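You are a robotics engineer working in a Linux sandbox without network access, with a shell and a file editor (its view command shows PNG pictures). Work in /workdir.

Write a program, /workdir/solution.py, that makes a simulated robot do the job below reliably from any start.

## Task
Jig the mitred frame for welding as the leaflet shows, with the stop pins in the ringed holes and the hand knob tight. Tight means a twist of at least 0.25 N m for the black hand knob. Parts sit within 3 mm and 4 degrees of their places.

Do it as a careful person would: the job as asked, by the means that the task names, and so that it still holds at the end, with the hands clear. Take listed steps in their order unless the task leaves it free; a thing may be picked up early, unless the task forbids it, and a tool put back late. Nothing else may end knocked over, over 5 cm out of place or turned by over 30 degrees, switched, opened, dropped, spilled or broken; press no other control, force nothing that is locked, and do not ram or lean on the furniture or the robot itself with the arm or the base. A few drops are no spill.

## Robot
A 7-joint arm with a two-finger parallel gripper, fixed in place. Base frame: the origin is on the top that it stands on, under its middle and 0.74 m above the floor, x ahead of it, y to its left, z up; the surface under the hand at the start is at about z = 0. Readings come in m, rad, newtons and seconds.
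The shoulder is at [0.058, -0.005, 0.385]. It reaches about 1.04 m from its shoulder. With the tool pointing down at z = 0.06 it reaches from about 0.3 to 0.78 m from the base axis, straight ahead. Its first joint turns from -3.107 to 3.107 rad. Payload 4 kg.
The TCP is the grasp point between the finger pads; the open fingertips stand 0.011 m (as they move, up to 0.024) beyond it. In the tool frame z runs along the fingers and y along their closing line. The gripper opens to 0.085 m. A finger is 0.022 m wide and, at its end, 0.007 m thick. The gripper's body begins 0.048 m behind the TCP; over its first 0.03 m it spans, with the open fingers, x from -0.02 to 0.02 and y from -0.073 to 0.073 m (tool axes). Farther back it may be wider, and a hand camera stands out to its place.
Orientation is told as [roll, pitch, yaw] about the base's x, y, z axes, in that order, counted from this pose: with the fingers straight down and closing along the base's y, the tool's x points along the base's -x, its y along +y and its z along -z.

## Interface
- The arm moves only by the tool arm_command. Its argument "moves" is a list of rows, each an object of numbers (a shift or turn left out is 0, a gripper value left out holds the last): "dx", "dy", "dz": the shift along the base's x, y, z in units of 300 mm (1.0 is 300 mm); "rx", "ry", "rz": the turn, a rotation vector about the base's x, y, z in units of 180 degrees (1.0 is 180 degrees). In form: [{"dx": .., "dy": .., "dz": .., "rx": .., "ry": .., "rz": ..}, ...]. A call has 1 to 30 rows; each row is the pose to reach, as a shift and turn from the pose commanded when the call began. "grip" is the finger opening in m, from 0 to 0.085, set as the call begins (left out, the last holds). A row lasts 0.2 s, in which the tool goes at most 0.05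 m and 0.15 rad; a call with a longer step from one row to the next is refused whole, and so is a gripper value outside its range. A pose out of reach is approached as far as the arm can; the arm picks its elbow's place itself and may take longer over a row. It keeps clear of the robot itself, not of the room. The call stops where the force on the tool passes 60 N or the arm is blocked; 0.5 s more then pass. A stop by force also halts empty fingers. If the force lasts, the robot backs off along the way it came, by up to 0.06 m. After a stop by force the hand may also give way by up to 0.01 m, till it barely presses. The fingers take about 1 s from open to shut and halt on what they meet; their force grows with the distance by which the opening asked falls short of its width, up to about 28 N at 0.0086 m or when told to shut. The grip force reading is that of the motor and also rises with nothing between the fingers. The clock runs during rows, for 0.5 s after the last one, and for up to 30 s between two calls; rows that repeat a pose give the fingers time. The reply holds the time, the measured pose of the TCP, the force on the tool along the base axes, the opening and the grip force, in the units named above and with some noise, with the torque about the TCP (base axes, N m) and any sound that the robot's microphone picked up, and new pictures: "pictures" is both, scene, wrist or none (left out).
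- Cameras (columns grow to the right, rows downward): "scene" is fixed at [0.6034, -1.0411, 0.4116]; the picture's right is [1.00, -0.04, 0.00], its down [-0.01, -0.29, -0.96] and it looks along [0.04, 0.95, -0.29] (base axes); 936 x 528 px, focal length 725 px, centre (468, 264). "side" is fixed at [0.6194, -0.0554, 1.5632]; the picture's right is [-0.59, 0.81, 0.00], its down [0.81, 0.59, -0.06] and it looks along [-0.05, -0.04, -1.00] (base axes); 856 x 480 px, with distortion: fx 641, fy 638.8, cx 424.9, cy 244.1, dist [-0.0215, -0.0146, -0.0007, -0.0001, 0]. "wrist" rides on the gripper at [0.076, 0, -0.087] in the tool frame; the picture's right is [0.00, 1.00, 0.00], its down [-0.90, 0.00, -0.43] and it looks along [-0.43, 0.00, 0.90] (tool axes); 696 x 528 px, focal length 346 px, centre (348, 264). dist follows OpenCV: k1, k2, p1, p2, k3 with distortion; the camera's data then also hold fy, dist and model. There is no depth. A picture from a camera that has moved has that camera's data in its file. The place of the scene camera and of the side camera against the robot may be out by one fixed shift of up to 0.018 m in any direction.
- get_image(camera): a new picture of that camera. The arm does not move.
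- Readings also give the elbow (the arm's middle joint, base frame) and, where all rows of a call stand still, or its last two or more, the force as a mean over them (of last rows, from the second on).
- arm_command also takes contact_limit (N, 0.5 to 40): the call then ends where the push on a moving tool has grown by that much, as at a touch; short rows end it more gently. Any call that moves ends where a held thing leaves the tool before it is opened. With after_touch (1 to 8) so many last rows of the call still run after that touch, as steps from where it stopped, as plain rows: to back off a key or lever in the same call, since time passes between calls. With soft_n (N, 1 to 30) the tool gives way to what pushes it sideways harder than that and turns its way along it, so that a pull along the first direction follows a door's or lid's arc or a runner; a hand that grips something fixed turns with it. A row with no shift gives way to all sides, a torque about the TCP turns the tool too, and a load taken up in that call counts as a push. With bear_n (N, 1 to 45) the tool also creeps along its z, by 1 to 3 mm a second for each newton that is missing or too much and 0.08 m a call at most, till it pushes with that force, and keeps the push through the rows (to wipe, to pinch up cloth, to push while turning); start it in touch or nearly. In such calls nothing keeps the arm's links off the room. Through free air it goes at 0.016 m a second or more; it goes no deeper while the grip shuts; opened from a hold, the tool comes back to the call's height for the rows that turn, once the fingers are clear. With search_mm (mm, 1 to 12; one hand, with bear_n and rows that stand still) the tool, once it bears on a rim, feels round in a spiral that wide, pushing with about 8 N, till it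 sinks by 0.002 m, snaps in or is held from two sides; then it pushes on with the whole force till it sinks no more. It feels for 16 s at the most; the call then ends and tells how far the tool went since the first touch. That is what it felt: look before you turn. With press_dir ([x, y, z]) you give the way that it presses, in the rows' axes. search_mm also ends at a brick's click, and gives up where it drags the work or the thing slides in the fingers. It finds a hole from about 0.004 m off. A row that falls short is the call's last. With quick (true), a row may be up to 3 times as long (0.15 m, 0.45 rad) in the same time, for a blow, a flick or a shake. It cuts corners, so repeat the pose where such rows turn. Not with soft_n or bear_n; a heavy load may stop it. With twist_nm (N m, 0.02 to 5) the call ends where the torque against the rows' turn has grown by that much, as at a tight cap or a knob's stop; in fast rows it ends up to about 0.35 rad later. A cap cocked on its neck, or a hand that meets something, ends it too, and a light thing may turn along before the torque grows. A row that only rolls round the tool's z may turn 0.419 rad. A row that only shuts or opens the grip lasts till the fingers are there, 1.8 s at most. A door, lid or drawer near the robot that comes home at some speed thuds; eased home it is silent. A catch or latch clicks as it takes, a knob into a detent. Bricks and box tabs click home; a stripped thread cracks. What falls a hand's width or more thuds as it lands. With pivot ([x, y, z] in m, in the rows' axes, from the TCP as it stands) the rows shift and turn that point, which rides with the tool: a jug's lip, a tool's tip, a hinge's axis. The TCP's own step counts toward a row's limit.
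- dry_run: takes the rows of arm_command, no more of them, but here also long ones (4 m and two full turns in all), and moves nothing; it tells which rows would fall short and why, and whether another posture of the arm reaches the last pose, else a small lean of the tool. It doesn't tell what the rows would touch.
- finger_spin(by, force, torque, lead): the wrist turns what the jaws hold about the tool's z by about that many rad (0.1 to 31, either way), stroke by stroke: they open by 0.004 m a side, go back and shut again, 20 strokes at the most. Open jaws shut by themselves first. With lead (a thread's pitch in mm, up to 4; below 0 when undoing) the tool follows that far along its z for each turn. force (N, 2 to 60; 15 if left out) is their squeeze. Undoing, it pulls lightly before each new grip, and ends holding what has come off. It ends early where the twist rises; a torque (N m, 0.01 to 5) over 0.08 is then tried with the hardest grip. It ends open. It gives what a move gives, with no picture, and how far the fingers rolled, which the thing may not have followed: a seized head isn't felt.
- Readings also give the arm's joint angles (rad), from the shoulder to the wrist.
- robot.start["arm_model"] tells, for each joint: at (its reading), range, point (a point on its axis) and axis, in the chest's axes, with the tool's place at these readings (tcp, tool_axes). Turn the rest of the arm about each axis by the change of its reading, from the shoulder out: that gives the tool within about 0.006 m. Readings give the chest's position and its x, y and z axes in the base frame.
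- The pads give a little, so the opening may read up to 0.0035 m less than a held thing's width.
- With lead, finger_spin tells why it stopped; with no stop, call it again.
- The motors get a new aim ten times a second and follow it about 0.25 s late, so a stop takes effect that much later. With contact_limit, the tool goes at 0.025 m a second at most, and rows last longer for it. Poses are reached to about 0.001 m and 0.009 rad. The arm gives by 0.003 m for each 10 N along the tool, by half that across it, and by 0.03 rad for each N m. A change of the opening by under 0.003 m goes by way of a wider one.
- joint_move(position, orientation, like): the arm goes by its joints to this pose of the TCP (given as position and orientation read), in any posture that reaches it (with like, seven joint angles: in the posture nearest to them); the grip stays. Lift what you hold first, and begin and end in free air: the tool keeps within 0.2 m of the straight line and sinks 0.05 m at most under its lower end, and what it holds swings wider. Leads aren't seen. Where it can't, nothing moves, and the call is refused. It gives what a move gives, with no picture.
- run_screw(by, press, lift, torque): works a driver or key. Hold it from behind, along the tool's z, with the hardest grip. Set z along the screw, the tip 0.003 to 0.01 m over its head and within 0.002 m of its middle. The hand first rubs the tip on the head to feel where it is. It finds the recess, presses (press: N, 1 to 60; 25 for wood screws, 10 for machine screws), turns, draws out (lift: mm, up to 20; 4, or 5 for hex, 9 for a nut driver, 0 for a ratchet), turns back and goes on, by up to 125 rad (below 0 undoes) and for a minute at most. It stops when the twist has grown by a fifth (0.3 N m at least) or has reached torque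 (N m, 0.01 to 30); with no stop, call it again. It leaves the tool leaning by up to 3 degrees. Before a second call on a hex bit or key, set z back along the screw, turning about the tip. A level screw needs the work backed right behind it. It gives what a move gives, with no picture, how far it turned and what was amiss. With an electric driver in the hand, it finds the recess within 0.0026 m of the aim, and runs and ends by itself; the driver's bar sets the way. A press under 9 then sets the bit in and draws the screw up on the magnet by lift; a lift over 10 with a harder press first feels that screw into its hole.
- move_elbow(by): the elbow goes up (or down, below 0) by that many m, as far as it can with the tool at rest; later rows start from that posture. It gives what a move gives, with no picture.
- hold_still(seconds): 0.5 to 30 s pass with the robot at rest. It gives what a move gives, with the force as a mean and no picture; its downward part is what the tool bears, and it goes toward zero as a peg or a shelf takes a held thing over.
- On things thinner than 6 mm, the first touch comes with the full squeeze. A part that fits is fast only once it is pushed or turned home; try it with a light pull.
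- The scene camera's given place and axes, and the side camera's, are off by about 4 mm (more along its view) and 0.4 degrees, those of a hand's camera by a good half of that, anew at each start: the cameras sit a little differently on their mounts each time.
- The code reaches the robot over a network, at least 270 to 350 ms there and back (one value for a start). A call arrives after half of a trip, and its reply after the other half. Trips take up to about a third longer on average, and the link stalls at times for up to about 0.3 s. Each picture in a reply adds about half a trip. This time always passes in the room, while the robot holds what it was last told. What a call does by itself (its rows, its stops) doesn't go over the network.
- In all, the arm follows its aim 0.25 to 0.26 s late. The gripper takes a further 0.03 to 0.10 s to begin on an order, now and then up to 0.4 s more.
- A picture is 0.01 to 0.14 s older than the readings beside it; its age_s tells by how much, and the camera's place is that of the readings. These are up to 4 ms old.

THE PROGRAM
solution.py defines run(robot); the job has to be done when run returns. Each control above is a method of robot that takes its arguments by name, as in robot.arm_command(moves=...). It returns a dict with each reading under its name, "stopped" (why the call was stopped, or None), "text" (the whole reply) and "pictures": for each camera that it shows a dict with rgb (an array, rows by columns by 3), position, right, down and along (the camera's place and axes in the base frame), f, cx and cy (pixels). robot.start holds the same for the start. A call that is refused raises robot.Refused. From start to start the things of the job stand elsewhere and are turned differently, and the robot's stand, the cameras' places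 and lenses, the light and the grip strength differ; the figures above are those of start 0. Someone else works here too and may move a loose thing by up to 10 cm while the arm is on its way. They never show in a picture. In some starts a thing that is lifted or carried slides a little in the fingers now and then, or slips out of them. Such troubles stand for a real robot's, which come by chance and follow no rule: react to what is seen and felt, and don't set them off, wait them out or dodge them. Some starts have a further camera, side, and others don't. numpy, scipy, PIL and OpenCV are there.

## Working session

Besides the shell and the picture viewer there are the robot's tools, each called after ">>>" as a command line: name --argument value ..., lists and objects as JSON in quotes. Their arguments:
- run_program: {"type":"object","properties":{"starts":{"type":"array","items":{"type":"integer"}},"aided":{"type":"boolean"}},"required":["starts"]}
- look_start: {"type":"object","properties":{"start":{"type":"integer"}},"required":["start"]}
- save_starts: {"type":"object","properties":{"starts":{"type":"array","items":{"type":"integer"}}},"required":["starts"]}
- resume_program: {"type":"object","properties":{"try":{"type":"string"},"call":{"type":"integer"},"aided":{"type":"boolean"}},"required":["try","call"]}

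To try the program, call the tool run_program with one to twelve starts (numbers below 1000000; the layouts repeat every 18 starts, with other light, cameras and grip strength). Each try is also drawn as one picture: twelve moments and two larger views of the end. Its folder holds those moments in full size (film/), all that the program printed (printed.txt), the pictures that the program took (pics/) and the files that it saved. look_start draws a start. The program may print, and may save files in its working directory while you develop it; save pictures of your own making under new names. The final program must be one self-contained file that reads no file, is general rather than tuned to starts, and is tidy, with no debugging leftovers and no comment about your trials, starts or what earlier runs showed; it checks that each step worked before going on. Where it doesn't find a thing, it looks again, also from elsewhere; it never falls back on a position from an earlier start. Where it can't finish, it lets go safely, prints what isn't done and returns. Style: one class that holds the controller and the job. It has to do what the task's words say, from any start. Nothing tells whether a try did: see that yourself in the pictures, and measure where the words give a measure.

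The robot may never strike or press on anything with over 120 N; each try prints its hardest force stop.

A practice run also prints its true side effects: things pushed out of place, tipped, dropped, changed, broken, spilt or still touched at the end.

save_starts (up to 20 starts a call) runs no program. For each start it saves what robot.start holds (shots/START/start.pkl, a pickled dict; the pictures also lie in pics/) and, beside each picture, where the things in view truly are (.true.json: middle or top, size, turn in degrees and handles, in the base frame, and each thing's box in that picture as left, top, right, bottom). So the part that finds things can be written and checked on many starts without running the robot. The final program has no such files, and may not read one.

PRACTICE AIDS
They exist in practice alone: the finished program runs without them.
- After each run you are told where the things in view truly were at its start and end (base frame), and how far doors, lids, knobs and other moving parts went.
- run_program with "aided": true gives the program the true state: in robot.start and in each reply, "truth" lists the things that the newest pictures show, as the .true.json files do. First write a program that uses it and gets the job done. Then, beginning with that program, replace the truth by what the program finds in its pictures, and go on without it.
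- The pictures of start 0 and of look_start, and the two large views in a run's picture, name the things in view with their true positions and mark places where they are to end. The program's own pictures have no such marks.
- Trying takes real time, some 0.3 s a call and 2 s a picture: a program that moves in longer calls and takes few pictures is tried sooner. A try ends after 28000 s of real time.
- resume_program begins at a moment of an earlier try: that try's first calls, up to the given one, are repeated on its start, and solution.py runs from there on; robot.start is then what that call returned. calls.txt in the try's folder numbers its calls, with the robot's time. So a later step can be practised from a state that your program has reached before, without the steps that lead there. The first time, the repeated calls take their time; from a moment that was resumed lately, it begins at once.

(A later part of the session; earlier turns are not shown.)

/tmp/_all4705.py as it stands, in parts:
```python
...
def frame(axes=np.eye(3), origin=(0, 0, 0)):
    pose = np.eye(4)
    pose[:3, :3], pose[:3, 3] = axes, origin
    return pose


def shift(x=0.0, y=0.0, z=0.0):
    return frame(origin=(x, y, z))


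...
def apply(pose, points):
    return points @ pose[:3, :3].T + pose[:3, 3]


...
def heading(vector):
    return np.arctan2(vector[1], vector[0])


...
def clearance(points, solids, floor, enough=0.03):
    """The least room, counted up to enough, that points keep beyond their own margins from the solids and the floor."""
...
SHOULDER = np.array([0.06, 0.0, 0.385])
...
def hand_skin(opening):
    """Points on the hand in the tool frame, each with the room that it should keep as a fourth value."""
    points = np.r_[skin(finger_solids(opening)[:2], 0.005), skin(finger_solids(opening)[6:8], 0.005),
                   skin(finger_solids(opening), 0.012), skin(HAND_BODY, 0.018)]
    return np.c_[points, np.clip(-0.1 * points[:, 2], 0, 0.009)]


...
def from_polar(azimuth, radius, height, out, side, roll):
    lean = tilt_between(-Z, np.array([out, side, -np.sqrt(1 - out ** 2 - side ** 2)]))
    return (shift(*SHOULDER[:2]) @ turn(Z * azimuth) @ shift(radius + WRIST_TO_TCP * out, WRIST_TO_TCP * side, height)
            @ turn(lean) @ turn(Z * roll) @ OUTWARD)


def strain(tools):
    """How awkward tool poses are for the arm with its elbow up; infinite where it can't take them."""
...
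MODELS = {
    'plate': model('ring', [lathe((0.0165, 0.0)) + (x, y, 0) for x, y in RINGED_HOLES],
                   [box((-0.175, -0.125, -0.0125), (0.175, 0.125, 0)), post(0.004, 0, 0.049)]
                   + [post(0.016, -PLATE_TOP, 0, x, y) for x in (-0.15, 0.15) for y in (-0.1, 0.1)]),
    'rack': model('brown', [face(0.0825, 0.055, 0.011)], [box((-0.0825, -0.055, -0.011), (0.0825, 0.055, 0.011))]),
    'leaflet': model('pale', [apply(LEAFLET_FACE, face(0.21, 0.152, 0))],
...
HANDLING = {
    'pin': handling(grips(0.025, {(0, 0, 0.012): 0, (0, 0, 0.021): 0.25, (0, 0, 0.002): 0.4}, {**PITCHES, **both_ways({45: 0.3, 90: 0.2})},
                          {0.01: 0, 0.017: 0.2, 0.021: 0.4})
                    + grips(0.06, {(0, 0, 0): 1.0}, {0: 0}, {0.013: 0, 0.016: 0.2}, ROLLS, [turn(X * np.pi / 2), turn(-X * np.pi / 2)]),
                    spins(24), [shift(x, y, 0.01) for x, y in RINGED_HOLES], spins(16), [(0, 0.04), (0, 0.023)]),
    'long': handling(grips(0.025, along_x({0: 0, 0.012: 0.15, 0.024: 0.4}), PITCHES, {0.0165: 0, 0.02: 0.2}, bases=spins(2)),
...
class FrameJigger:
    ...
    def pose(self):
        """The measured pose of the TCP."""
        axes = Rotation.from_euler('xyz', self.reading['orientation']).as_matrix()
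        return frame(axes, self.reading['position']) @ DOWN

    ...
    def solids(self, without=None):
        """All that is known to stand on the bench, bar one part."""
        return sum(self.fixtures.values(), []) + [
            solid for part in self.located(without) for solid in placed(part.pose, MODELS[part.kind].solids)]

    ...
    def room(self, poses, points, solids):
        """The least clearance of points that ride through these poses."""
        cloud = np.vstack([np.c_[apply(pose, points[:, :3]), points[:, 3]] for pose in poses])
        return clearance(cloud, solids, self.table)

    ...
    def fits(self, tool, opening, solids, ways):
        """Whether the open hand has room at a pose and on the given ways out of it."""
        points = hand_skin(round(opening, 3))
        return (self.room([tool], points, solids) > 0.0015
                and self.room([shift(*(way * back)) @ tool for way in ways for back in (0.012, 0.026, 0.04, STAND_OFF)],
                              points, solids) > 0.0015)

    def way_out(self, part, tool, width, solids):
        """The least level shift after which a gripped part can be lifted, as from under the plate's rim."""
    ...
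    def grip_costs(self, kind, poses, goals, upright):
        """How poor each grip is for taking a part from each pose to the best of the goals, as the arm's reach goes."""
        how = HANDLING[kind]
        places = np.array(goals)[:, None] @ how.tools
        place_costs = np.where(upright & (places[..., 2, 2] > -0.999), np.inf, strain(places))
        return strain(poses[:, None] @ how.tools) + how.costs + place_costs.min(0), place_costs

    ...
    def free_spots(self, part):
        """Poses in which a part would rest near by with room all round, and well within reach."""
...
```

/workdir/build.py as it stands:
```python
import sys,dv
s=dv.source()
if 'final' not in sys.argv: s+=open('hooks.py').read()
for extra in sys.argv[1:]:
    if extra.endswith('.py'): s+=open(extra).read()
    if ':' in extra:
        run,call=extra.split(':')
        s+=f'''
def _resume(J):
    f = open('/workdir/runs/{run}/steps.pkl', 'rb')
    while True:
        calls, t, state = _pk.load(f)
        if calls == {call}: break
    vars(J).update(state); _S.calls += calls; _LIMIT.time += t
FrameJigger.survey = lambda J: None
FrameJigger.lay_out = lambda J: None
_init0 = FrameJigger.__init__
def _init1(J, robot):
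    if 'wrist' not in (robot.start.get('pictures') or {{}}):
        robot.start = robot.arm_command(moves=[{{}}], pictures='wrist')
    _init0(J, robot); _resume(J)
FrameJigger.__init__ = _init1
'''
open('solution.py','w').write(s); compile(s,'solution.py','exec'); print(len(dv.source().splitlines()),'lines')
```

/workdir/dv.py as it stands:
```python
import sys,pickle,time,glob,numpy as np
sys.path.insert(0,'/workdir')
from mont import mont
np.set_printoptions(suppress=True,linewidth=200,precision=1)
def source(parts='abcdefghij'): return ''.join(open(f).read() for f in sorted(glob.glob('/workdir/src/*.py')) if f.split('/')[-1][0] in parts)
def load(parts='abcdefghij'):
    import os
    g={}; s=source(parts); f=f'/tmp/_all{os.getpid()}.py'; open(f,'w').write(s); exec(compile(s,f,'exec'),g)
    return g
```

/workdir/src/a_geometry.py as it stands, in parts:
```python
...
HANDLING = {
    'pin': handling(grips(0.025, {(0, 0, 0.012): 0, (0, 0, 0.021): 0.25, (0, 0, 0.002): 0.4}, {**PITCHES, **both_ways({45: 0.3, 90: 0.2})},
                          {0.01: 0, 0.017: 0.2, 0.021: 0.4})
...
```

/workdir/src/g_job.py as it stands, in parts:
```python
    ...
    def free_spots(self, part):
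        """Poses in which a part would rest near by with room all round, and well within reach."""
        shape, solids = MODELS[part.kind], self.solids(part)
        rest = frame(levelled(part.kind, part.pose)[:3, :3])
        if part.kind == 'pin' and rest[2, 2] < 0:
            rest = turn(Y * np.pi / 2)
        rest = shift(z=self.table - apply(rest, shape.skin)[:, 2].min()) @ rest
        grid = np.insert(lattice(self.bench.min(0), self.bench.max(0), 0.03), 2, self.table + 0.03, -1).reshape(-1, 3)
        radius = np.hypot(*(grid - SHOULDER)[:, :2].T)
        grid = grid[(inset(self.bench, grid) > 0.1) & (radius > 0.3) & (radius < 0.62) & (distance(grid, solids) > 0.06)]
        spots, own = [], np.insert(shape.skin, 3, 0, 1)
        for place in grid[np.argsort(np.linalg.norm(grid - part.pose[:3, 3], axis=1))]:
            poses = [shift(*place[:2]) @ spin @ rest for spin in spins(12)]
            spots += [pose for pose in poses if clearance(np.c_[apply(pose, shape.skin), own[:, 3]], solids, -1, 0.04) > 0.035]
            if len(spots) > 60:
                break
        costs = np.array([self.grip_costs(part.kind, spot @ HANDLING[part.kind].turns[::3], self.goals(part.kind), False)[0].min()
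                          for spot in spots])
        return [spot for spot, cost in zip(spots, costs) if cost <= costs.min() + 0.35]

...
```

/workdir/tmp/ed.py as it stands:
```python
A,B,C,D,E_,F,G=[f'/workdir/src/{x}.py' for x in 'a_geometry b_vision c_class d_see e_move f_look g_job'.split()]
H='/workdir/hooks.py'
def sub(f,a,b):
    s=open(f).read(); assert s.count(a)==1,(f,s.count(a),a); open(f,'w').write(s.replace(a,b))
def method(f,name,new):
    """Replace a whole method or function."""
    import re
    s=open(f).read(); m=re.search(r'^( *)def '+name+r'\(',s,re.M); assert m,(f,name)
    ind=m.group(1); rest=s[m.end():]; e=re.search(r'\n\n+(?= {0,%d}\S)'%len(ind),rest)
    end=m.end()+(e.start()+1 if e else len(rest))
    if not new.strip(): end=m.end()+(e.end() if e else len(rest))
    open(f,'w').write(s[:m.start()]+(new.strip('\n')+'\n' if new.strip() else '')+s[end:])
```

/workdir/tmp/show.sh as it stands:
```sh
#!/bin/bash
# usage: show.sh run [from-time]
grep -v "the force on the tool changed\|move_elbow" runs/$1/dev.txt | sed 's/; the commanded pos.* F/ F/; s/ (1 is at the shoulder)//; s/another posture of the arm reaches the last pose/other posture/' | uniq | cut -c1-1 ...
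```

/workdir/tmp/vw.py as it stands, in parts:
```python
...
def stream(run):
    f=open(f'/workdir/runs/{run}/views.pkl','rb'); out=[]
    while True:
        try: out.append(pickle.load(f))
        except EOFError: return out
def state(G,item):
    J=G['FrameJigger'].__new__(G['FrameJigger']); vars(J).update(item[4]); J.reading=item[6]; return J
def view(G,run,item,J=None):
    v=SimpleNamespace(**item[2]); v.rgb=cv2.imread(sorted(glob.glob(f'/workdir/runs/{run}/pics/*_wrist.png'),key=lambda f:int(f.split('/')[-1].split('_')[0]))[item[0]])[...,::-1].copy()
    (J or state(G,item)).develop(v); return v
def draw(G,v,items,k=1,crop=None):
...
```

```bash
cd /workdir/tmp; cat > e11.py <<'EOF'
from ed import *
sub(G,"if part.kind == 'pin' and rest[2, 2] < 0:","if part.kind == 'pin' and rest[2, 2] < 0.5:")
sub(G,"        return [spot for spot, cost in zip(spots, costs) if cost <= costs.min() + 0.35]",
"        return [spot @ spin for spot, cost in zip(spots, costs) if cost <= costs.min() + 0.35\n                for spin in HANDLING[part.kind].turns[::6]]")
sub(A,"(0, 0, 0.002): 0.4}","(0, 0, 0.002): 0.4, (0, 0, -0.005): 0.7}")
EOF
python3 e11.py; python3 p1.py 0 5 11 9 | cut -c1-400; python3 p5.py | sed 's/np.float64//g; s/array//g'; cat p2.py | head -40
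```

```text
0 2s pin:(lean23 w25 gap9.0 sl0 0.1s) pin:R(lean15 w25 gap9.0 sl5 0.3s) long:NONE short:(lean7 w25 gap9.0 sl0 0.0s) bridge:(lean12 w30 gap6.0 sl5 0.3s) knob:R(lean9 w41 gap9.0 sl5 0.6s)
5 2s pin:(lean7 w25 gap9.0 sl0 0.0s) pin:NONE long:(lean14 w25 gap9.0 sl0 0.0s) short:(lean0 w25 gap6.0 sl0 0.0s) bridge:(lean7 w30 gap9.0 sl22 0.2s)
11 2s pin:R(lean0 w25 gap3.5 sl0 0.8s) long:(lean7 w25 gap9.0 sl0 0.0s) long:NONE short:(lean7 w25 gap3.5 sl0 0.2s) bridge:(lean12 w30 gap9.0 sl5 0.2s)
9 3s pin:(lean23 w25 gap9.0 sl0 0.0s) pin:(lean14 w25 gap9.0 sl0 0.0s) bridge:(lean0 w30 gap9.0 sl5 0.0s) knob:NONE
5 [-190.2   -7.1  -29. ] [ 0.1 -1.   0. ]
    ((-7.2), (4.9), 32, ([21.,  0., -5.]), 15, ([-259.5,   -9.9,   -2. ]))
    ((-7.2), (4.9), 32, ([-21.,   0.,  -5.]), 15, ([-259.5,   -9.9,   -2. ]))
    ((-8.3), (-0.4), 32, ([21.,  0., 12.]), 30, ([ 0. ,  0. , -6.2]))
    ((-1.1), (0.5), 67, ([  0. , -12.7,  -2.7]), 12, ([ 0. ,  0. , -6.2]))
    ((-1.1), (0.5), 67, ([ 0. , 12.7, -2.7]), 12, ([ 0. ,  0. , -6.2]))
    ((-1.1), (3.4), 67, ([  0. , -15.7,  -3.3]), 12, ([ 0. ,  0. , -6.2]))
from p1 import *
def top(J,c,w=0.16,res=0.0008,mark=None):
    g=lattice(np.array(c[:2])-w,np.array(c[:2])+w,res); im=np.full(g.shape[:2]+(3,),255,np.uint8)
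    for z,col in ((0.005,(200,200,200)),(0.018,(150,180,150)),(0.036,(200,140,100)),(0.055,(80,80,220)),(0.09,(0,0,0))):
        m=distance(np.insert(g,2,z,-1),J.solids())<0
        if z in(0.036,0.09): m=m&~(cv2.erode(m.astype(np.uint8),np.ones((4,4)))>0)
        im[m]=col
    return im[::-1,::-1].copy()
def why(J,part,goals):
    how,solids=HANDLING[part.kind],J.solids(part); starts=part.pose@how.turns; picks=starts[:,None]@how.grips.tools; places=np.array(goals)[:,None]@how.grips.tools
    c=strain(picks); pc=strain(places).min(0); n=dict(reach=int(np.isfinite(c).sum()),both=int(np.isfinite(c+pc).sum()),before=0,at=0,fits=0,closed=0,goal=0,out=0); best=-1
    for s,g in np.argwhere(np.isfinite(c+pc))[:1500]:
        t=picks[s,g]; op=how.width+2*how.grips.gaps[g]
        if not np.isfinite(strain(t@shift(z=-STAND_OFF))): continue
        n['before']+=1; r=J.room([t],hand_skin(round(op,3)),solids); best=max(best,r)
        if r<0.0015: continue
        n['at']+=1
        if not J.fits(t,op,solids,[-t[:3,2]]): continue
        n['fits']+=1
        if J.room([t],hand_skin(how.width),solids)<0.0012: continue
        n['closed']+=1
        if n['closed']<6:
            n['goal']+=any(J.fits(p,how.width+RELEASE,solids,(Z,-p[:3,2])) for p in places[np.isfinite(strain(places[:,g])),g])
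            n['out']+=J.way_out(part,t,solids) is not None
    return n,round(best*1000,1)
ims=[]
for s,kind in ((0,'bridge'),(2,'short'),(3,'short'),(5,'pin'),(6,'short'),(8,'short'),(9,'pin'),(9,'knob'),(13,'pin'),(15,'pin'),(16,'short'),(0,'pin')):
    J=synth(s); how=HANDLING[kind]
    for p in J.parts:
        if PARTS.index(p.kind)<PARTS.index(kind): p.slot=J.open_slots(p.kind)[0]; p.pose=J.slot_pose(p.kind,p.slot)
    goals=[J.slot_pose(kind,sl)@sp for sl in J.open_slots(kind) for sp in how.slot_turns]; done=False
    for p in [p for p in J.parts if p.kind==kind]:
        for sl in ([goals] if kind!='short' else [[g] for g in goals]):
            if J.plan(p,sl) is None and not done:
                print(s,kind,np.round(p.pose[:3,3]*1000),why(J,p,sl)); im=top(J,p.pose[:3,3]); cv2.putText(im,f'{s} {kind}',(5,20),0,0.7,(0,0,255),2); ims.append(im); done=True
mont(ims,'tmp/m.jpg',4,1)
```

```bash
cd /workdir; python3 build.py
```

```text
1470 lines
```

>>> run_program --starts '[18,23]' --aided true

```text
start 18: the program ran to its end; ended at 1190 s after 726 calls; force stops 0; side effects: none; picture: runs/014_start18/film.png
truly, at the start (base frame, m): stop pin middle [0.236, 0.169, 0.012], turned 139.0 degrees; stop pin middle [0.392, 0.352, 0.03], turned -159.0 degrees; stop pin middle [0.177, 0.33, 0.03], turned -170.0 degrees; stop pin middle [0.388, 0.209, 0.03], turned 148.0 degrees; stop pin middle [0.333, 0.316, 0.03], turned -22.0 degrees; stop pin middle [0.295, 0.138, 0.03], turned -113.0 degrees; long mitred tube middle [0.695, -0.294, 0.013], turned 50.0 degrees; long mitred tube middle [0.874, -0.342, 0.013], turned 67.0 degrees; short mitred tube middle [0.433, -0.244, 0.013], turned 11.0 degrees; short mitred tube middle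 [0.788, -0.042, 0.013], turned -123.0 degrees; red clamp bridge middle [0.152, 0.195, 0.017], turned -50.0 degrees; black hand knob middle [0.248, 0.07, 0.014], turned -15.0 degrees; fixture leaflet middle [0.627, 0.174, 0.133], turned -43.0 degrees
truly, at the end (base frame, m): stop pin middle [0.312, 0.461, 0.013], turned -30.0 degrees; stop pin middle [0.35, 0.11, 0.052], turned 170.0 degrees; stop pin middle [0.598, 0.003, 0.052], turned 122.0 degrees; stop pin middle [0.456, 0.145, 0.052], turned -150.0 degrees; stop pin middle [0.562, -0.103, 0.052], turned -87.0 degrees; stop pin middle [0.456, -0.138, 0.052], turned -126.0 degrees; long mitred tube middle [0.695, -0.294, 0.013], turned 50.0 degrees; long mitred tube middle [0.874, -0.342, 0.013], turned 67.0 degrees; short mitred tube middle [0.433, -0.244, 0.013], turned 11.0 degrees; short mitred tube middle [0.788, -0.042, 0.013], turned -123.0 degrees; red clamp bridge middle [0.124, 0.247, 0.017], turned -47.0 degrees; black hand knob middle [0.248, 0.07, 0.014], turned -15.0 degrees; marker pen middle [0.375, 0.573, 0.009], turned -60.0 degrees; fixture leaflet middle [0.627, 0.174, 0.133], turned -43.0 degrees
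the bridge can be neither gripped nor drawn out; trying again
the pin slipped from the fingers; trying again
the pin slipped from the fingers; trying again
no free way was found; trying again
no free way was found; trying again
no free way was found; trying again
no free way was found; trying again
EXC <run_path>._Abort: dev abort

start 23: the program ran to its end; ended at 512 s after 232 calls; force stops 0; side effects: none; picture: runs/014_start23/film.png
truly, at the start (base frame, m): stop pin middle [0.25, 0.398, 0.03], turned 121.0 degrees; stop pin middle [0.124, 0.251, 0.03], turned 153.0 degrees; stop pin middle [0.284, 0.472, 0.03], turned 170.0 degrees; stop pin middle [0.152, 0.506, 0.03], turned 158.0 degrees; stop pin middle [0.175, 0.204, 0.013], turned 142.0 degrees; stop pin middle [0.32, 0.372, 0.03], turned -35.0 degrees; long mitred tube middle [0.644, -0.115, 0.013], turned 43.0 degrees; long mitred tube middle [0.692, -0.272, 0.013], turned 68.0 degrees; short mitred tube middle [0.506, -0.03, 0.013], turned 45.0 degrees; short mitred tube middle [0.485, -0.138, 0.013], turned 57.0 degrees; red clamp bridge middle [0.014, 0.269, 0.017], turned -45.0 degrees; black hand knob middle [0.006, 0.374, 0.014], turned 87.0 degrees; fixture leaflet middle [0.594, 0.23, 0.133], turned -40.0 degrees
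truly, at the end (base frame, m): stop pin middle [0.314, 0.216, 0.052], turned 104.0 degrees; stop pin middle [0.455, 0.074, 0.052], turned 75.0 degrees; stop pin middle [0.315, -0.067, 0.052], turned 87.0 degrees; stop pin middle [0.208, 0.181, 0.052], turned 124.0 degrees; stop pin middle [0.133, 0.152, 0.013], turned -51.0 degrees; stop pin middle [0.421, -0.031, 0.052], turned -86.0 degrees; long mitred tube middle [0.644, -0.115, 0.013], turned 43.0 degrees; long mitred tube middle [0.692, -0.272, 0.013], turned 68.0 degrees; short mitred tube middle [0.506, -0.03, 0.013], turned 45.0 degrees; short mitred tube middle [0.485, -0.138, 0.013], turned 57.0 degrees; red clamp bridge middle [0.014, 0.269, 0.017], turned -45.0 degrees; black hand knob middle [0.006, 0.374, 0.014], turned 87.0 degrees; fixture leaflet middle [0.594, 0.23, 0.133], turned -40.0 degrees
the pin was not under the fingers; trying again
the pin can be neither gripped nor drawn out; trying again
the pin can be neither gripped nor drawn out; trying again
the pin can be neither gripped nor drawn out; trying again
the pin can be neither gripped nor drawn out; trying again
the pin can be neither gripped nor drawn out; trying again
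the pin can be neither gripped nor drawn out; trying again
Giving up: a step kept going wrong.
EXC <run_path>._Abort: dev abort
```

```bash
cd /workdir; tmp/show.sh 014_start18 | cut -c1-175 | grep -v "held saw.*kept\|picked w" | head -120
```

```text
[  13.6 c4 v0]  unwound [0.26, 0.469, 0.473, 1.436, -0.216, 1.286, -2.911]
[  81.1 c37 v14] survey 12 plate (456.0,3.8,41.5) -44.95 mount [ 77.9   2.2 -90.7] ['stand', 'plate', 'leaflet', 'wall', 'rack', 'cradle', 'clutter'] [] lacks []
[  99.5 c38 v14]  plan bridge None err(0.7,0.3,-0.5) tilt 0/0 dyaw -0.7
[ 116.5 c44 v16] inspect bridge (152.7,195.3,16.5) moved(-0.3,-0.1,-0.0) q0.99 err(0.4,0.2,-0.5) tilt 0/0 dyaw -0.4 known 12
[ 116.5 c44 v16]  plan bridge None err(0.4,0.2,-0.5) tilt 0/0 dyaw -0.4
      dry: row 1, 2, 3, 4, 5 (row 1: the arm would meet the robot's body; short by 0.011 m and 0.07 rad; other posture)
      dry: row 2, 3, 4, 5, 6 (row 2: the arm would meet the robot's body; short by 0.027 m and 0.227 rad; other posture)
      dry: row 1, 2, 3, 4, 5 (row 1: the arm would meet the robot's body; short by 0.011 m and 0.07 rad; other posture)
      dry: row 1, 2, 3, 4, 5 (row 1: the arm would meet the robot's body; short by 0.011 m and 0.052 rad; other posture)
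   TROUBLE the bridge can be neither gripped nor drawn out c49
[ 116.5 c50 v16]  plan knob lean12 roll-62 grip(0.0,2.9,20.7) open59 slide5 goal(61.8,-226.2,-28.0) err(0.1,0.7,-0.5) tilt 0/0
[ 116.5 c50 v16]  plan bridge None err(0.4,0.2,-0.5) tilt 0/0 dyaw -0.4
[ 145.5 c56 v18] inspect bridge (152.4,195.2,16.5) moved(0.1,0.0,-0.0) q0.99 err(0.5,0.2,-0.5) tilt 0/0 dyaw -0.4 known 12
[ 145.5 c56 v18]  plan bridge None err(0.5,0.2,-0.5) tilt 0/0 dyaw -0.4
[ 172.6 c66 v18]  dragged bridge (-60.5,104.1,0.0)
[ 183.1 c73 v20] inspect pin (177.6,329.9,29.5) moved(-0.0,-0.0,-0.0) q0.96 err(0.6,-0.2,-0.5) tilt 0/0 known 12
[ 183.1 c74 v20]  plan pin lean0 roll1 grip(0.0,0.0,22.0) open43 slide0 goal(100.0,100.0,10.0) err(0.6,-0.2,-0.5) tilt 0/0
[ 187.6 c77 v21]  plan pin lean0 roll2 grip(-0.0,0.0,22.0) open43 slide0 goal(100.0,100.0,10.0) err(0.5,-0.1,-0.5) tilt 0/0
[ 223.7 c97 v22]  let go (101.0,99.6,11.7)
[ 236.9 c105 v24] inspect pin (390.2,207.7,26.7) moved(-2.4,1.4,3.0) q0.94 err(-0.2,0.1,-0.3) tilt 23/23 known 12
[ 236.9 c106 v24]  plan pin lean16 roll-56 grip(-2.6,0.0,41.8) open43 slide0 goal(-100.0,100.0,10.0) err(-0.2,0.1,-0.3) tilt 23/23
[ 246.7 c109 v25]  plan pin lean16 roll-58 grip(-2.6,0.0,41.8) open43 slide0 goal(-100.0,100.0,10.0) err(-0.2,0.1,-0.4) tilt 23/23
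[ 274.1 c124 v26]  let go (-100.1,99.7,10.3)
[ 286.5 c132 v28] inspect pin (295.5,137.2,29.5) moved(-0.4,0.3,-0.0) q0.98 err(0.1,-0.5,-0.5) tilt 0/0 known 12
[ 286.5 c133 v28]  plan pin lean0 roll-42 grip(0.0,-0.0,22.0) open43 slide0 goal(100.0,-100.0,10.0) err(0.1,-0.5,-0.5) tilt 0/0
[ 290.9 c136 v29]  plan pin lean0 roll-40 grip(0.0,0.0,22.0) open43 slide0 goal(100.0,-100.0,10.0) err(0.3,-0.5,-0.5) tilt 0/0
[ 317.9 c151 v30]  let go (99.7,-100.1,10.3)
[ 333.4 c159 v32] inspect pin (235.8,169.1,11.7) moved(0.2,-0.3,0.1) q0.98 err(0.0,-0.1,-0.2) tilt 90/90 known 12
[ 333.4 c159 v32]  plan pin None err(0.0,-0.1,-0.2) tilt 90/90
[ 344.9 c166 v34] inspect pin (333.0,316.3,29.5) moved(-0.0,-0.2,0.0) q0.90 err(-0.0,0.2,-0.5) tilt 0/0 known 12
[ 344.9 c167 v34]  plan pin lean0 roll-7 grip(0.0,-0.0,22.0) open43 slide0 goal(150.0,-0.0,10.0) err(-0.0,0.2,-0.5) tilt 0/0
[ 349.6 c170 v35]  plan pin lean0 roll-7 grip(0.0,-0.0,22.0) open43 slide0 goal(150.0,-0.0,10.0) err(0.1,0.1,-0.5) tilt 0/0
[ 379.5 c186 v36]  let go (149.9,-0.3,10.2)
[ 395.5 c194 v38] inspect pin (392.2,351.8,29.5) moved(0.2,0.1,0.0) q0.98 err(0.4,-0.1,-0.5) tilt 0/0 known 12
[ 395.5 c195 v38]  plan pin lean0 roll-6 grip(0.0,0.0,22.0) open43 slide0 goal(-150.0,0.0,10.0) err(0.4,-0.1,-0.5) tilt 0/0
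[ 401.4 c198 v39]  plan pin lean0 roll7 grip(0.0,0.0,22.0) open43 slide0 goal(-150.0,0.0,10.0) err(0.4,-0.1,-0.5) tilt 0/0
[ 427.0 c212 v40]  let go (-150.7,0.0,10.0)
[ 439.6 c220 v42] inspect pin (236.0,168.9,11.8) moved(0.0,0.0,-0.0) q0.96 err(0.0,-0.1,-0.2) tilt 90/90 known 12
[ 439.6 c220 v42]  plan pin None err(0.0,-0.1,-0.2) tilt 90/90
[ 439.6 c221 v42]  plan pin lean14 roll23 grip(21.0,0.0,12.0) open43 slide0 goal(-447.0,113.7,-29.7) err(0.0,-0.1,-0.2) tilt 90/90
[ 445.7 c224 v43]  plan pin lean12 roll21 grip(21.0,-0.0,12.0) open43 slide0 goal(-447.0,113.7,-29.7) err(-0.0,0.0,-0.2) tilt 90/90
[ 478.4 c245 v44]  let go (-446.5,113.2,-29.5)
[ 492.0 c254 v46] inspect pin (220.0,399.4,11.9) moved(-3.3,0.5,-0.1) q0.97 err(0.7,-0.2,-1.2) tilt 90/90 known 12
[ 492.0 c254 v46]  plan pin None err(0.7,-0.2,-1.2) tilt 90/90
[ 492.0 c255 v46]  plan pin lean3 roll19 grip(17.0,0.0,12.0) open43 slide0 goal(-447.0,156.1,-29.7) err(0.7,-0.2,-1.2) tilt 90/90
[ 497.7 c258 v47]  plan pin lean1 roll22 grip(17.0,0.0,12.0) open43 slide0 goal(-447.0,156.1,-29.7) err(0.5,-0.4,-1.2) tilt 90/90
[ 525.8 c276 v48]  let go (-446.8,156.3,-29.6)
[ 537.4 c284 v50] inspect pin (250.3,430.0,11.9) moved(-6.8,4.2,-0.2) q1.00 err(0.5,0.2,-0.3) tilt 90/90 known 12
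[ 537.4 c284 v50]  plan pin None err(0.5,0.2,-0.3) tilt 90/90
[ 537.4 c285 v50]  plan pin lean0 roll-7 grip(17.0,0.0,12.0) open43 slide0 goal(-425.7,177.3,-29.7) err(0.5,0.2,-0.3) tilt 90/90
[ 544.2 c288 v51]  plan pin lean2 roll-6 grip(17.0,0.0,12.0) open43 slide0 goal(-425.7,177.3,-29.7) err(0.4,0.2,-0.2) tilt 90/90
[ 573.5 c308 v52]  let go (-425.3,176.6,-29.5)
[ 584.9 c316 v54] inspect pin (279.8,429.3,11.9) moved(0.4,0.2,-0.2) q0.99 err(0.3,0.5,-0.3) tilt 90/90 known 12
[ 584.9 c316 v54]  plan pin None err(0.3,0.5,-0.3) tilt 90/90
[ 584.9 c317 v54]  plan pin lean0 roll-3 grip(17.0,-0.0,12.0) open43 slide0 goal(-404.5,198.5,-29.7) err(0.3,0.5,-0.3) tilt 90/90
[ 591.5 c320 v55]  plan pin lean4 roll-5 grip(17.0,-0.0,12.0) open43 slide0 goal(-404.5,198.5,-29.7) err(0.2,0.3,-0.2) tilt 90/90
[ 621.9 c341 v56]  let go (-404.4,199.5,-30.4)
[ 632.9 c349 v58] inspect pin (310.8,430.7,11.1) moved(-0.4,-0.1,0.7) q0.99 err(0.4,0.5,-0.3) tilt 90/90 known 12
[ 632.9 c349 v58]  plan pin None err(0.4,0.5,-0.3) tilt 90/90
[ 632.9 c350 v58]  plan pin lean0 roll0 grip(17.0,0.0,12.0) open43 slide0 goal(-404.5,198.5,-29.7) err(0.4,0.5,-0.3) tilt 90/90
[ 639.0 c353 v59]  plan pin lean3 roll-2 grip(17.0,-0.0,12.0) open43 slide0 goal(-404.5,198.5,-29.7) err(0.4,0.4,-0.2) tilt 90/90
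   TROUBLE the pin slipped from the fingers c361
      c362 arm_command {'contact_limit': 6} stopped in row 1: the held thing left the tool F [0.4, -0.6, 0.0] w 0.0
[ 664.0 c369 v61] inspect pin (310.5,429.3,41.3) moved(-6.7,-18.9,-29.5) q0.97 err(-0.2,-0.6,-1.3) tilt 90/90 known 12
[ 677.0 c376 v63] inspect pin (303.8,410.4,11.7) moved(-0.1,0.2,0.1) q0.98 err(-0.3,-0.4,-1.1) tilt 90/90 known 12
[ 677.0 c376 v63]  plan pin None err(-0.3,-0.4,-1.1) tilt 90/90
[ 677.0 c377 v63]  plan pin lean4 roll16 grip(17.0,0.0,12.0) open43 slide0 goal(-404.5,198.5,-29.7) err(-0.3,-0.4,-1.1) tilt 90/90
[ 682.2 c380 v64]  plan pin lean0 roll14 grip(17.0,-0.0,12.0) open43 slide0 goal(-404.5,198.5,-29.7) err(-0.2,-0.6,-1.3) tilt 90/90
[ 704.5 c394 v65]  let go (-405.1,199.4,-29.2)
[ 717.1 c403 v67] inspect pin (310.2,431.1,12.3) moved(1.8,-0.6,-0.5) q0.99 err(-0.1,0.5,-1.2) tilt 90/90 known 12
[ 717.1 c403 v67]  plan pin None err(-0.1,0.5,-1.2) tilt 90/90
[ 717.1 c404 v67]  plan pin lean2 roll-1 grip(17.0,-0.0,12.0) open43 slide0 goal(-404.5,198.5,-29.7) err(-0.1,0.5,-1.2) tilt 90/90
[ 723.1 c407 v68]  plan pin lean3 roll-2 grip(17.0,0.0,12.0) open43 slide0 goal(-404.5,198.5,-29.7) err(-0.1,0.4,-1.2) tilt 90/90
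[ 751.9 c427 v69]  let go (-404.2,197.8,-29.6)
[ 762.9 c435 v71] inspect pin (309.7,429.3,11.8) moved(-1.2,1.3,0.0) q0.99 err(0.5,-0.5,-1.1) tilt 90/90 known 12
[ 762.9 c435 v71]  plan pin None err(0.5,-0.5,-1.1) tilt 90/90
[ 762.9 c436 v71]  plan pin lean4 roll3 grip(17.0,-0.0,12.0) open43 slide0 goal(-404.5,198.5,-29.7) err(0.5,-0.5,-1.1) tilt 90/90
[ 768.9 c439 v72]  plan pin lean2 roll2 grip(17.0,0.0,12.0) open43 slide0 goal(-404.5,198.5,-29.7) err(0.4,-0.6,-1.2) tilt 90/90
[ 796.8 c458 v73]  let go (-405.0,199.1,-29.6)
[ 808.0 c466 v75] inspect pin (310.1,430.8,11.9) moved(3.3,-1.5,-0.0) q0.99 err(0.4,0.3,-1.1) tilt 90/90 known 12
[ 808.0 c466 v75]  plan pin None err(0.4,0.3,-1.1) tilt 90/90
[ 808.0 c467 v75]  plan pin lean5 roll-3 grip(17.0,0.0,12.0) open43 slide0 goal(-404.5,198.5,-29.7) err(0.4,0.3,-1.1) tilt 90/90
[ 813.9 c470 v76]  plan pin lean2 roll2 grip(17.0,0.0,12.0) open43 slide0 goal(-404.5,198.5,-29.7) err(0.2,0.1,-1.0) tilt 90/90
[ 844.9 c491 v77]  let go (-405.4,198.4,-29.1)
[ 856.1 c499 v79] inspect pin (309.3,430.6,12.4) moved(2.8,-0.8,-0.6) q0.99 err(0.1,-0.2,-1.3) tilt 90/90 known 12
[ 856.1 c499 v79]  plan pin None err(0.1,-0.2,-1.3) tilt 90/90
[ 856.1 c500 v79]  plan pin lean0 roll1 grip(17.0,-0.0,12.0) open43 slide0 goal(-404.5,198.5,-29.7) err(0.1,-0.2,-1.3) tilt 90/90
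[ 861.9 c503 v80]  plan pin lean2 roll-1 grip(17.0,0.0,12.0) open43 slide0 goal(-404.5,198.5,-29.7) err(-0.1,-0.3,-1.2) tilt 90/90
[ 888.5 c521 v81]  let go (-404.3,199.7,-30.6)
[ 899.5 c529 v83] inspect pin (311.0,430.7,10.9) moved(1.9,-0.6,0.9) q0.98 err(-0.1,0.1,-1.2) tilt 90/90 known 12
[ 899.5 c529 v83]  plan pin None err(-0.1,0.1,-1.2) tilt 90/90
[ 899.5 c530 v83]  plan pin lean1 roll0 grip(17.0,-0.0,12.0) open43 slide0 goal(-404.5,198.5,-29.7) err(-0.1,0.1,-1.2) tilt 90/90
[ 905.4 c533 v84]  plan pin lean0 roll-0 grip(17.0,0.0,12.0) open43 slide0 goal(-404.5,198.5,-29.7) err(-0.2,0.0,-1.3) tilt 90/90
[ 934.6 c553 v85]  let go (-403.7,198.6,-29.9)
[ 945.6 c561 v87] inspect pin (310.6,429.5,11.6) moved(-1.1,1.1,0.1) q0.99 err(0.6,-0.4,-1.3) tilt 90/90 known 12
[ 945.6 c561 v87]  plan pin None err(0.6,-0.4,-1.3) tilt 90/90
[ 945.6 c562 v87]  plan pin lean1 roll-1 grip(17.0,-0.0,12.0) open43 slide0 goal(-404.5,198.5,-29.7) err(0.6,-0.4,-1.3) tilt 90/90
[ 951.3 c565 v88]  plan pin lean4 roll-3 grip(17.0,-0.0,12.0) open43 slide0 goal(-404.5,198.5,-29.7) err(0.4,-0.6,-1.1) tilt 90/90
[ 978.1 c583 v89]  let go (-404.7,198.4,-29.2)
[ 989.3 c591 v91] inspect pin (309.8,430.1,12.3) moved(6.2,-3.4,-0.5) q0.99 err(-0.0,-0.3,-0.2) tilt 90/90 known 12
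[ 989.3 c591 v91]  plan pin None err(-0.0,-0.3,-0.2) tilt 90/90
[ 989.3 c592 v91]  plan pin lean1 roll1 grip(17.0,-0.0,12.0) open43 slide0 goal(-404.5,198.5,-29.7) err(-0.0,-0.3,-0.2) tilt 90/90
[ 995.2 c595 v92]  plan pin lean0 roll0 grip(17.0,-0.0,12.0) open43 slide0 goal(-404.5,198.5,-29.7) err(-0.2,-0.5,-0.3) tilt 90/90
[1016.7 c609 v93]  let go (-404.3,198.3,-29.4)
[1027.8 c617 v95] inspect pin (310.0,429.8,12.1) moved(0.4,-0.1,-0.3) q0.99 err(0.4,-0.3,-0.3) tilt 90/90 known 12
[1027.8 c617 v95]  plan pin None err(0.4,-0.3,-0.3) tilt 90/90
[1027.8 c618 v95]  plan pin lean0 roll0 grip(17.0,0.0,12.0) open43 slide0 goal(-404.5,198.5,-29.7) err(0.4,-0.3,-0.3) tilt 90/90
[1033.7 c621 v96]  plan pin lean0 roll0 grip(17.0,0.0,12.0) open43 slide0 goal(-404.5,198.5,-29.7) err(0.2,-0.4,-0.3) tilt 90/90
[1056.6 c636 v97]  let go (-404.4,199.3,-29.6)
[1067.8 c644 v99] inspect pin (310.6,430.5,11.9) moved(0.2,0.3,-0.1) q0.99 err(-0.1,-0.1,-0.2) tilt 90/90 known 12
[1067.8 c644 v99]  plan pin None err(-0.1,-0.1,-0.2) tilt 90/90
[1067.8 c645 v99]  plan pin lean2 roll2 grip(17.0,0.0,12.0) open43 slide0 goal(-404.5,198.5,-29.7) err(-0.1,-0.1,-0.2) tilt 90/90
[1073.8 c648 v100]  plan pin lean7 roll5 grip(17.0,0.0,12.0) open43 slide0 goal(-404.5,198.5,-29.7) err(-0.2,-0.3,-0.1) tilt 90/90
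      c656 arm_command {} stopped in row 2: the held thing left the tool F [-1.0, -0.4, 0.0] w 0.0
   TROUBLE the pin slipped from the fingers c656
[1100.6 c665 v102] inspect pin (311.4,430.6,73.9) moved(-28.1,30.3,-62.2) q0.94 err(0.3,-0.1,-1.3) tilt 90/90 known 12
[1110.5 c671 v104] inspect pin (283.3,460.9,11.7) moved(0.3,0.1,0.1) q0.98 err(0.6,-0.0,-1.2) tilt 90/90 known 12
[1110.5 c672 v104]  plan pin lean45 roll-9 grip(14.8,-0.0,26.8) open43 slide0 goal(-100.0,-100.0,10.0) err(0.6,-0.0,-1.2) tilt 90/90
   TROUBLE no free way was found c672
[1120.0 c678 v106] inspect pin (283.6,461.0,11.8) moved(-0.0,-0.1,0.0) q0.99 err(0.5,-0.1,-1.1) tilt 90/90 known 12
```

```bash
cd /workdir; tmp/show.sh 014_start23 | cut -c1-175 | grep -v "held saw.*kept\|picked w" | tail -45 | head -32
```

```text
[ 351.5 c180 v36]  let go (-150.4,0.1,10.5)
[ 366.9 c189 v38] inspect pin (175.1,204.4,12.8) moved(-0.2,-0.1,-0.0) q0.97 err(-0.2,0.3,-0.2) tilt 90/90 known 12
[ 366.9 c189 v38]  plan pin None err(-0.2,0.3,-0.2) tilt 90/90
   TROUBLE the pin was not under the fingers c193
[ 396.0 c199 v40] inspect pin (174.8,204.3,12.8) moved(-41.8,-52.0,0.1) q0.92 err(0.1,0.2,-0.2) tilt 90/90 known 12
[ 396.0 c199 v40]  plan pin None err(0.1,0.2,-0.2) tilt 90/90
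   TROUBLE the pin can be neither gripped nor drawn out c199
[ 423.6 c206 v42] inspect pin (133.1,152.2,12.8) moved(-0.0,-0.0,-0.1) q0.89 err(0.1,0.2,-0.2) tilt 90/90 known 12
[ 423.6 c206 v42]  plan pin None err(0.1,0.2,-0.2) tilt 90/90
   TROUBLE the pin can be neither gripped nor drawn out c206
[ 446.4 c213 v44] inspect pin (133.1,152.2,12.8) moved(0.1,-0.1,0.1) q0.92 err(0.2,0.1,-0.2) tilt 90/90 known 12
[ 446.4 c213 v44]  plan pin None err(0.2,0.1,-0.2) tilt 90/90
   TROUBLE the pin can be neither gripped nor drawn out c213
[ 469.3 c220 v46] inspect pin (133.2,152.1,12.8) moved(-0.0,0.0,0.0) q0.93 err(0.1,0.1,-0.2) tilt 90/90 known 12
[ 469.3 c220 v46]  plan pin None err(0.1,0.1,-0.2) tilt 90/90
   TROUBLE the pin can be neither gripped nor drawn out c220
[ 490.4 c226 v48] inspect pin (133.1,152.1,12.8) moved(-0.1,-0.0,-0.1) q0.93 err(0.0,0.1,-0.2) tilt 90/90 known 12
[ 490.4 c226 v48]  plan pin None err(0.0,0.1,-0.2) tilt 90/90
   TROUBLE the pin can be neither gripped nor drawn out c226
[ 511.4 c232 v50] inspect pin (133.0,152.1,12.8) moved(-0.2,-0.1,0.0) q0.94 err(-0.2,0.0,-0.2) tilt 90/90 known 12
[ 511.4 c232 v50]  plan pin None err(-0.2,0.0,-0.2) tilt 90/90
   TROUBLE the pin can be neither gripped nor drawn out c232
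   TROUBLE a step kept going wrong c232
Traceback (most recent call last):
  File "solution.py", line 1540, in run
    try: _run(_Robot(robot))
         ~~~~^^^^^^^^^^^^^^^
  File "solution.py", line 1470, in run
    FrameJigger(robot).run()
    ~~~~~~~~~~~~~~~~~~~~~~^^
  File "solution.py", line 1464, in run
    self.withdraw()
```

```bash
cd /workdir/tmp; cat > v3.py <<'EOF'
from vw import *
G=dv.load(); globals().update(G)
ims=[]
for a in sys.argv[1:]:
    r,ns=a.split(':'); S={i[0]:i for i in stream(r)}
    for n in map(int,ns.split(',')):
        it=S[n]; J=state(G,it); v=view(G,r,it,J)
        im=draw(G,v,[(MODELS[p.kind].hulls,p.pose if p is not J.held else J.pose@J.hold,(0,0,255)) for p in J.parts]); cv2.putText(im,f'{r} {n}',(5,20),0,0.6,(0,255,255),1); ims.append(im)
while len(ims)%2: ims.append(0*ims[0])
cv2.imwrite('o.png',np.vstack([np.hstack(ims[i:i+2]) for i in range(0,len(ims),2)]))
EOF
python3 v3.py 014_start23:38,39,41,42; sed -n 186,196p ../runs/014_start23/calls.txt
```

```text
186 360.0 s arm_command
187 360.8 s dry_run
188 365.8 s arm_command
189 366.9 s arm_command
190 375.9 s dry_run
191 380.4 s arm_command
192 385.2 s arm_command
193 387.5 s arm_command
194 388.0 s dry_run
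195 390.7 s arm_command
196 391.7 s arm_command
```

View /workdir/tmp/o.png

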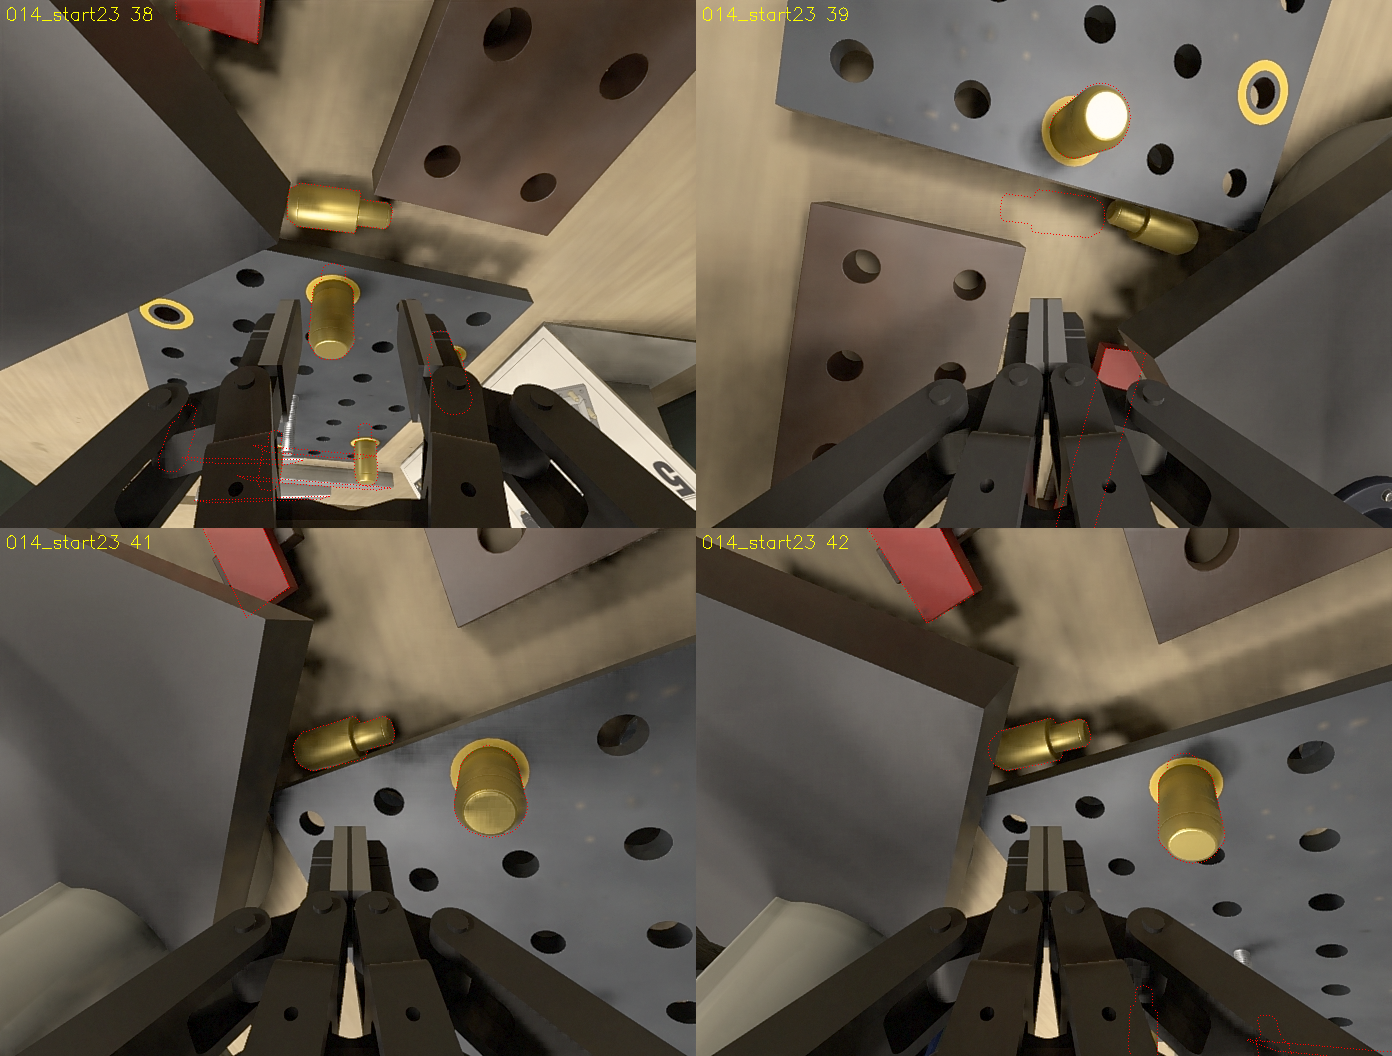

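```bash
cd /workdir/tmp; cat > st.py <<'EOF'
from vw import *
G=dv.load(); globals().update(G)
class Fake:
    class Refused(Exception): pass
    def dry_run(s,moves): return {}
def at_view(r,n):
    it=[i for i in stream(r) if i[0]==n][0]; J=state(G,it); J.robot=Fake(); return J
EOF
cat > p6.py <<'EOF'
from st import *
J=at_view('014_start23',44); part=[p for p in J.parts if p.kind=='pin' and p.slot is None][0]; solids=J.solids(part)
print(part.pose[:3,3],part.pose[:3,2])
hand=hand_skin(0.0); out=[]
for along in (0.022,0.012,0,-0.007):
  spot=apply(part.pose,Z*along)+Z*0.0125
  for o,s,roll in product(np.arange(-0.75,0.76,0.125),np.arange(-0.75,0.76,0.125),np.radians(np.arange(-165,166,15))):
    if np.hypot(o,s)>0.8: continue
    axes=frame(from_polar(heading(spot-SHOULDER),0,0,o,s,roll)[:3,:3]); tips=apply(axes,hand[:,:3])
    tool=shift(*(spot-tips[tips[:,2]<tips[:,2].min()+0.0008].mean(0)))@axes
    if np.isfinite(strain(tool)): out.append((round(J.room([tool],hand,solids)*1000,1),along,o,s,round(np.degrees(roll)),round(float(strain(tool)),2)))
out.sort(key=lambda o:-o[0]); print(len(out),sum(o[0]>3 for o in out)); [print(np.array(o).tolist()) for o in out[:8]]
# start 18, the bridge
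J=at_view('014_start18',16); part=[p for p in J.parts if p.kind=='bridge'][0]; print('bridge',part.pose[:3,3],[ (k,len(v)) for k,v in J.fixtures.items()],[(c[0][:3,3]*1000,c[1]*1000) for c in J.fixtures['clutter']])
J.parts=[part]; solids=J.solids(part); how=HANDLING['bridge']; starts=part.pose@how.turns; costs,pc=J.grip_costs('bridge',starts,J.free_spots(part),False); out=[]
for st,g in zip(*np.unravel_index(np.argsort(costs,None)[:np.isfinite(costs).sum()],costs.shape)):
    tool,width=starts[st]@how.tools[g],how.widths[g]; op=width+2*how.gaps[g]; P=hand_skin(round(op,3)); P=np.c_[apply(tool,P[:,:3]),P[:,3]]
    r=[clearance(P,[so],-1) for so in solids]; i=np.argmin(r)
    out.append((round(min(r[i],clearance(P,[],0))*1000,1),round(op*1000),how.tools[g][:3,3]*1000,round(np.degrees(np.arccos(-tool[2,2]))),solids[i][0][:3,3]*1000,J.fits(tool,op,solids,[-tool[:3,2]]),st,g))
for o in sorted(out,key=lambda o:-o[0])[:6]: print('   ',o, J.way_out(part,starts[o[-2]]@how.tools[o[-1]],0.03,solids))
EOF
time python3 p6.py | sed 's/np.float64//g; s/array//g;s/np.int64//g'
```

```text
[0.1 0.2 0. ] [-0.8 -0.6  0. ]
4736 0
[0.5, -0.007, -0.5, 0.25, -90.0, 0.61]
[0.5, -0.007, -0.5, 0.25, 90.0, 0.71]
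[-0.2, -0.007, -0.625, 0.125, -90.0, 0.71]
[-0.2, -0.007, -0.625, 0.125, 90.0, 0.75]
[-0.3, -0.007, -0.375, 0.25, -90.0, 0.5]
[-0.3, -0.007, -0.375, 0.25, 90.0, 0.62]
[-0.7, -0.007, -0.625, 0.25, -90.0, 0.73]
[-0.9, -0.007, -0.75, 0.125, -90.0, 0.83]
bridge [0.2 0.2 0. ] [('stand', 5), ('plate', 6), ('leaflet', 1), ('wall', 1), ('rack', 1), ('cradle', 3), ('clutter', 1)] [(([376.1, 576. ,  10.5]), ([15.6, 74.8, 11. ]))]
    ((5.1), 48, ([-26.4,  -4.1,  19.4]), 14, ([152.7, 195.3,   2.5]), np.True_, (0), (1404)) [0. 0. 0.]
    ((5.1), 48, ([26.4,  4.1, 19.4]), 14, ([152.7, 195.3,   2.5]), np.True_, (1), (1047)) [0. 0. 0.]
    ((4.7), 48, ([33.4,  1.8, 17.6]), 29, ([152.7, 195.3,   2.5]), np.True_, (1), (1221)) [0. 0. 0.]
    ((4.7), 48, ([-33.4,  -1.8,  17.6]), 29, ([152.7, 195.3,   2.5]), np.True_, (0), (1578)) [0. 0. 0.]
    ((4.2), 48, ([28.8,  4. , 19. ]), 18, ([152.7, 195.3,   2.5]), np.True_, (1), (1107)) [0. 0. 0.]
    ((4.2), 48, ([-28.8,  -4. ,  19. ]), 18, ([152.7, 195.3,   2.5]), np.True_, (0), (1464)) [0. 0. 0.]
real	0m22.958s
user	0m22.507s
sys	0m0.109s
```

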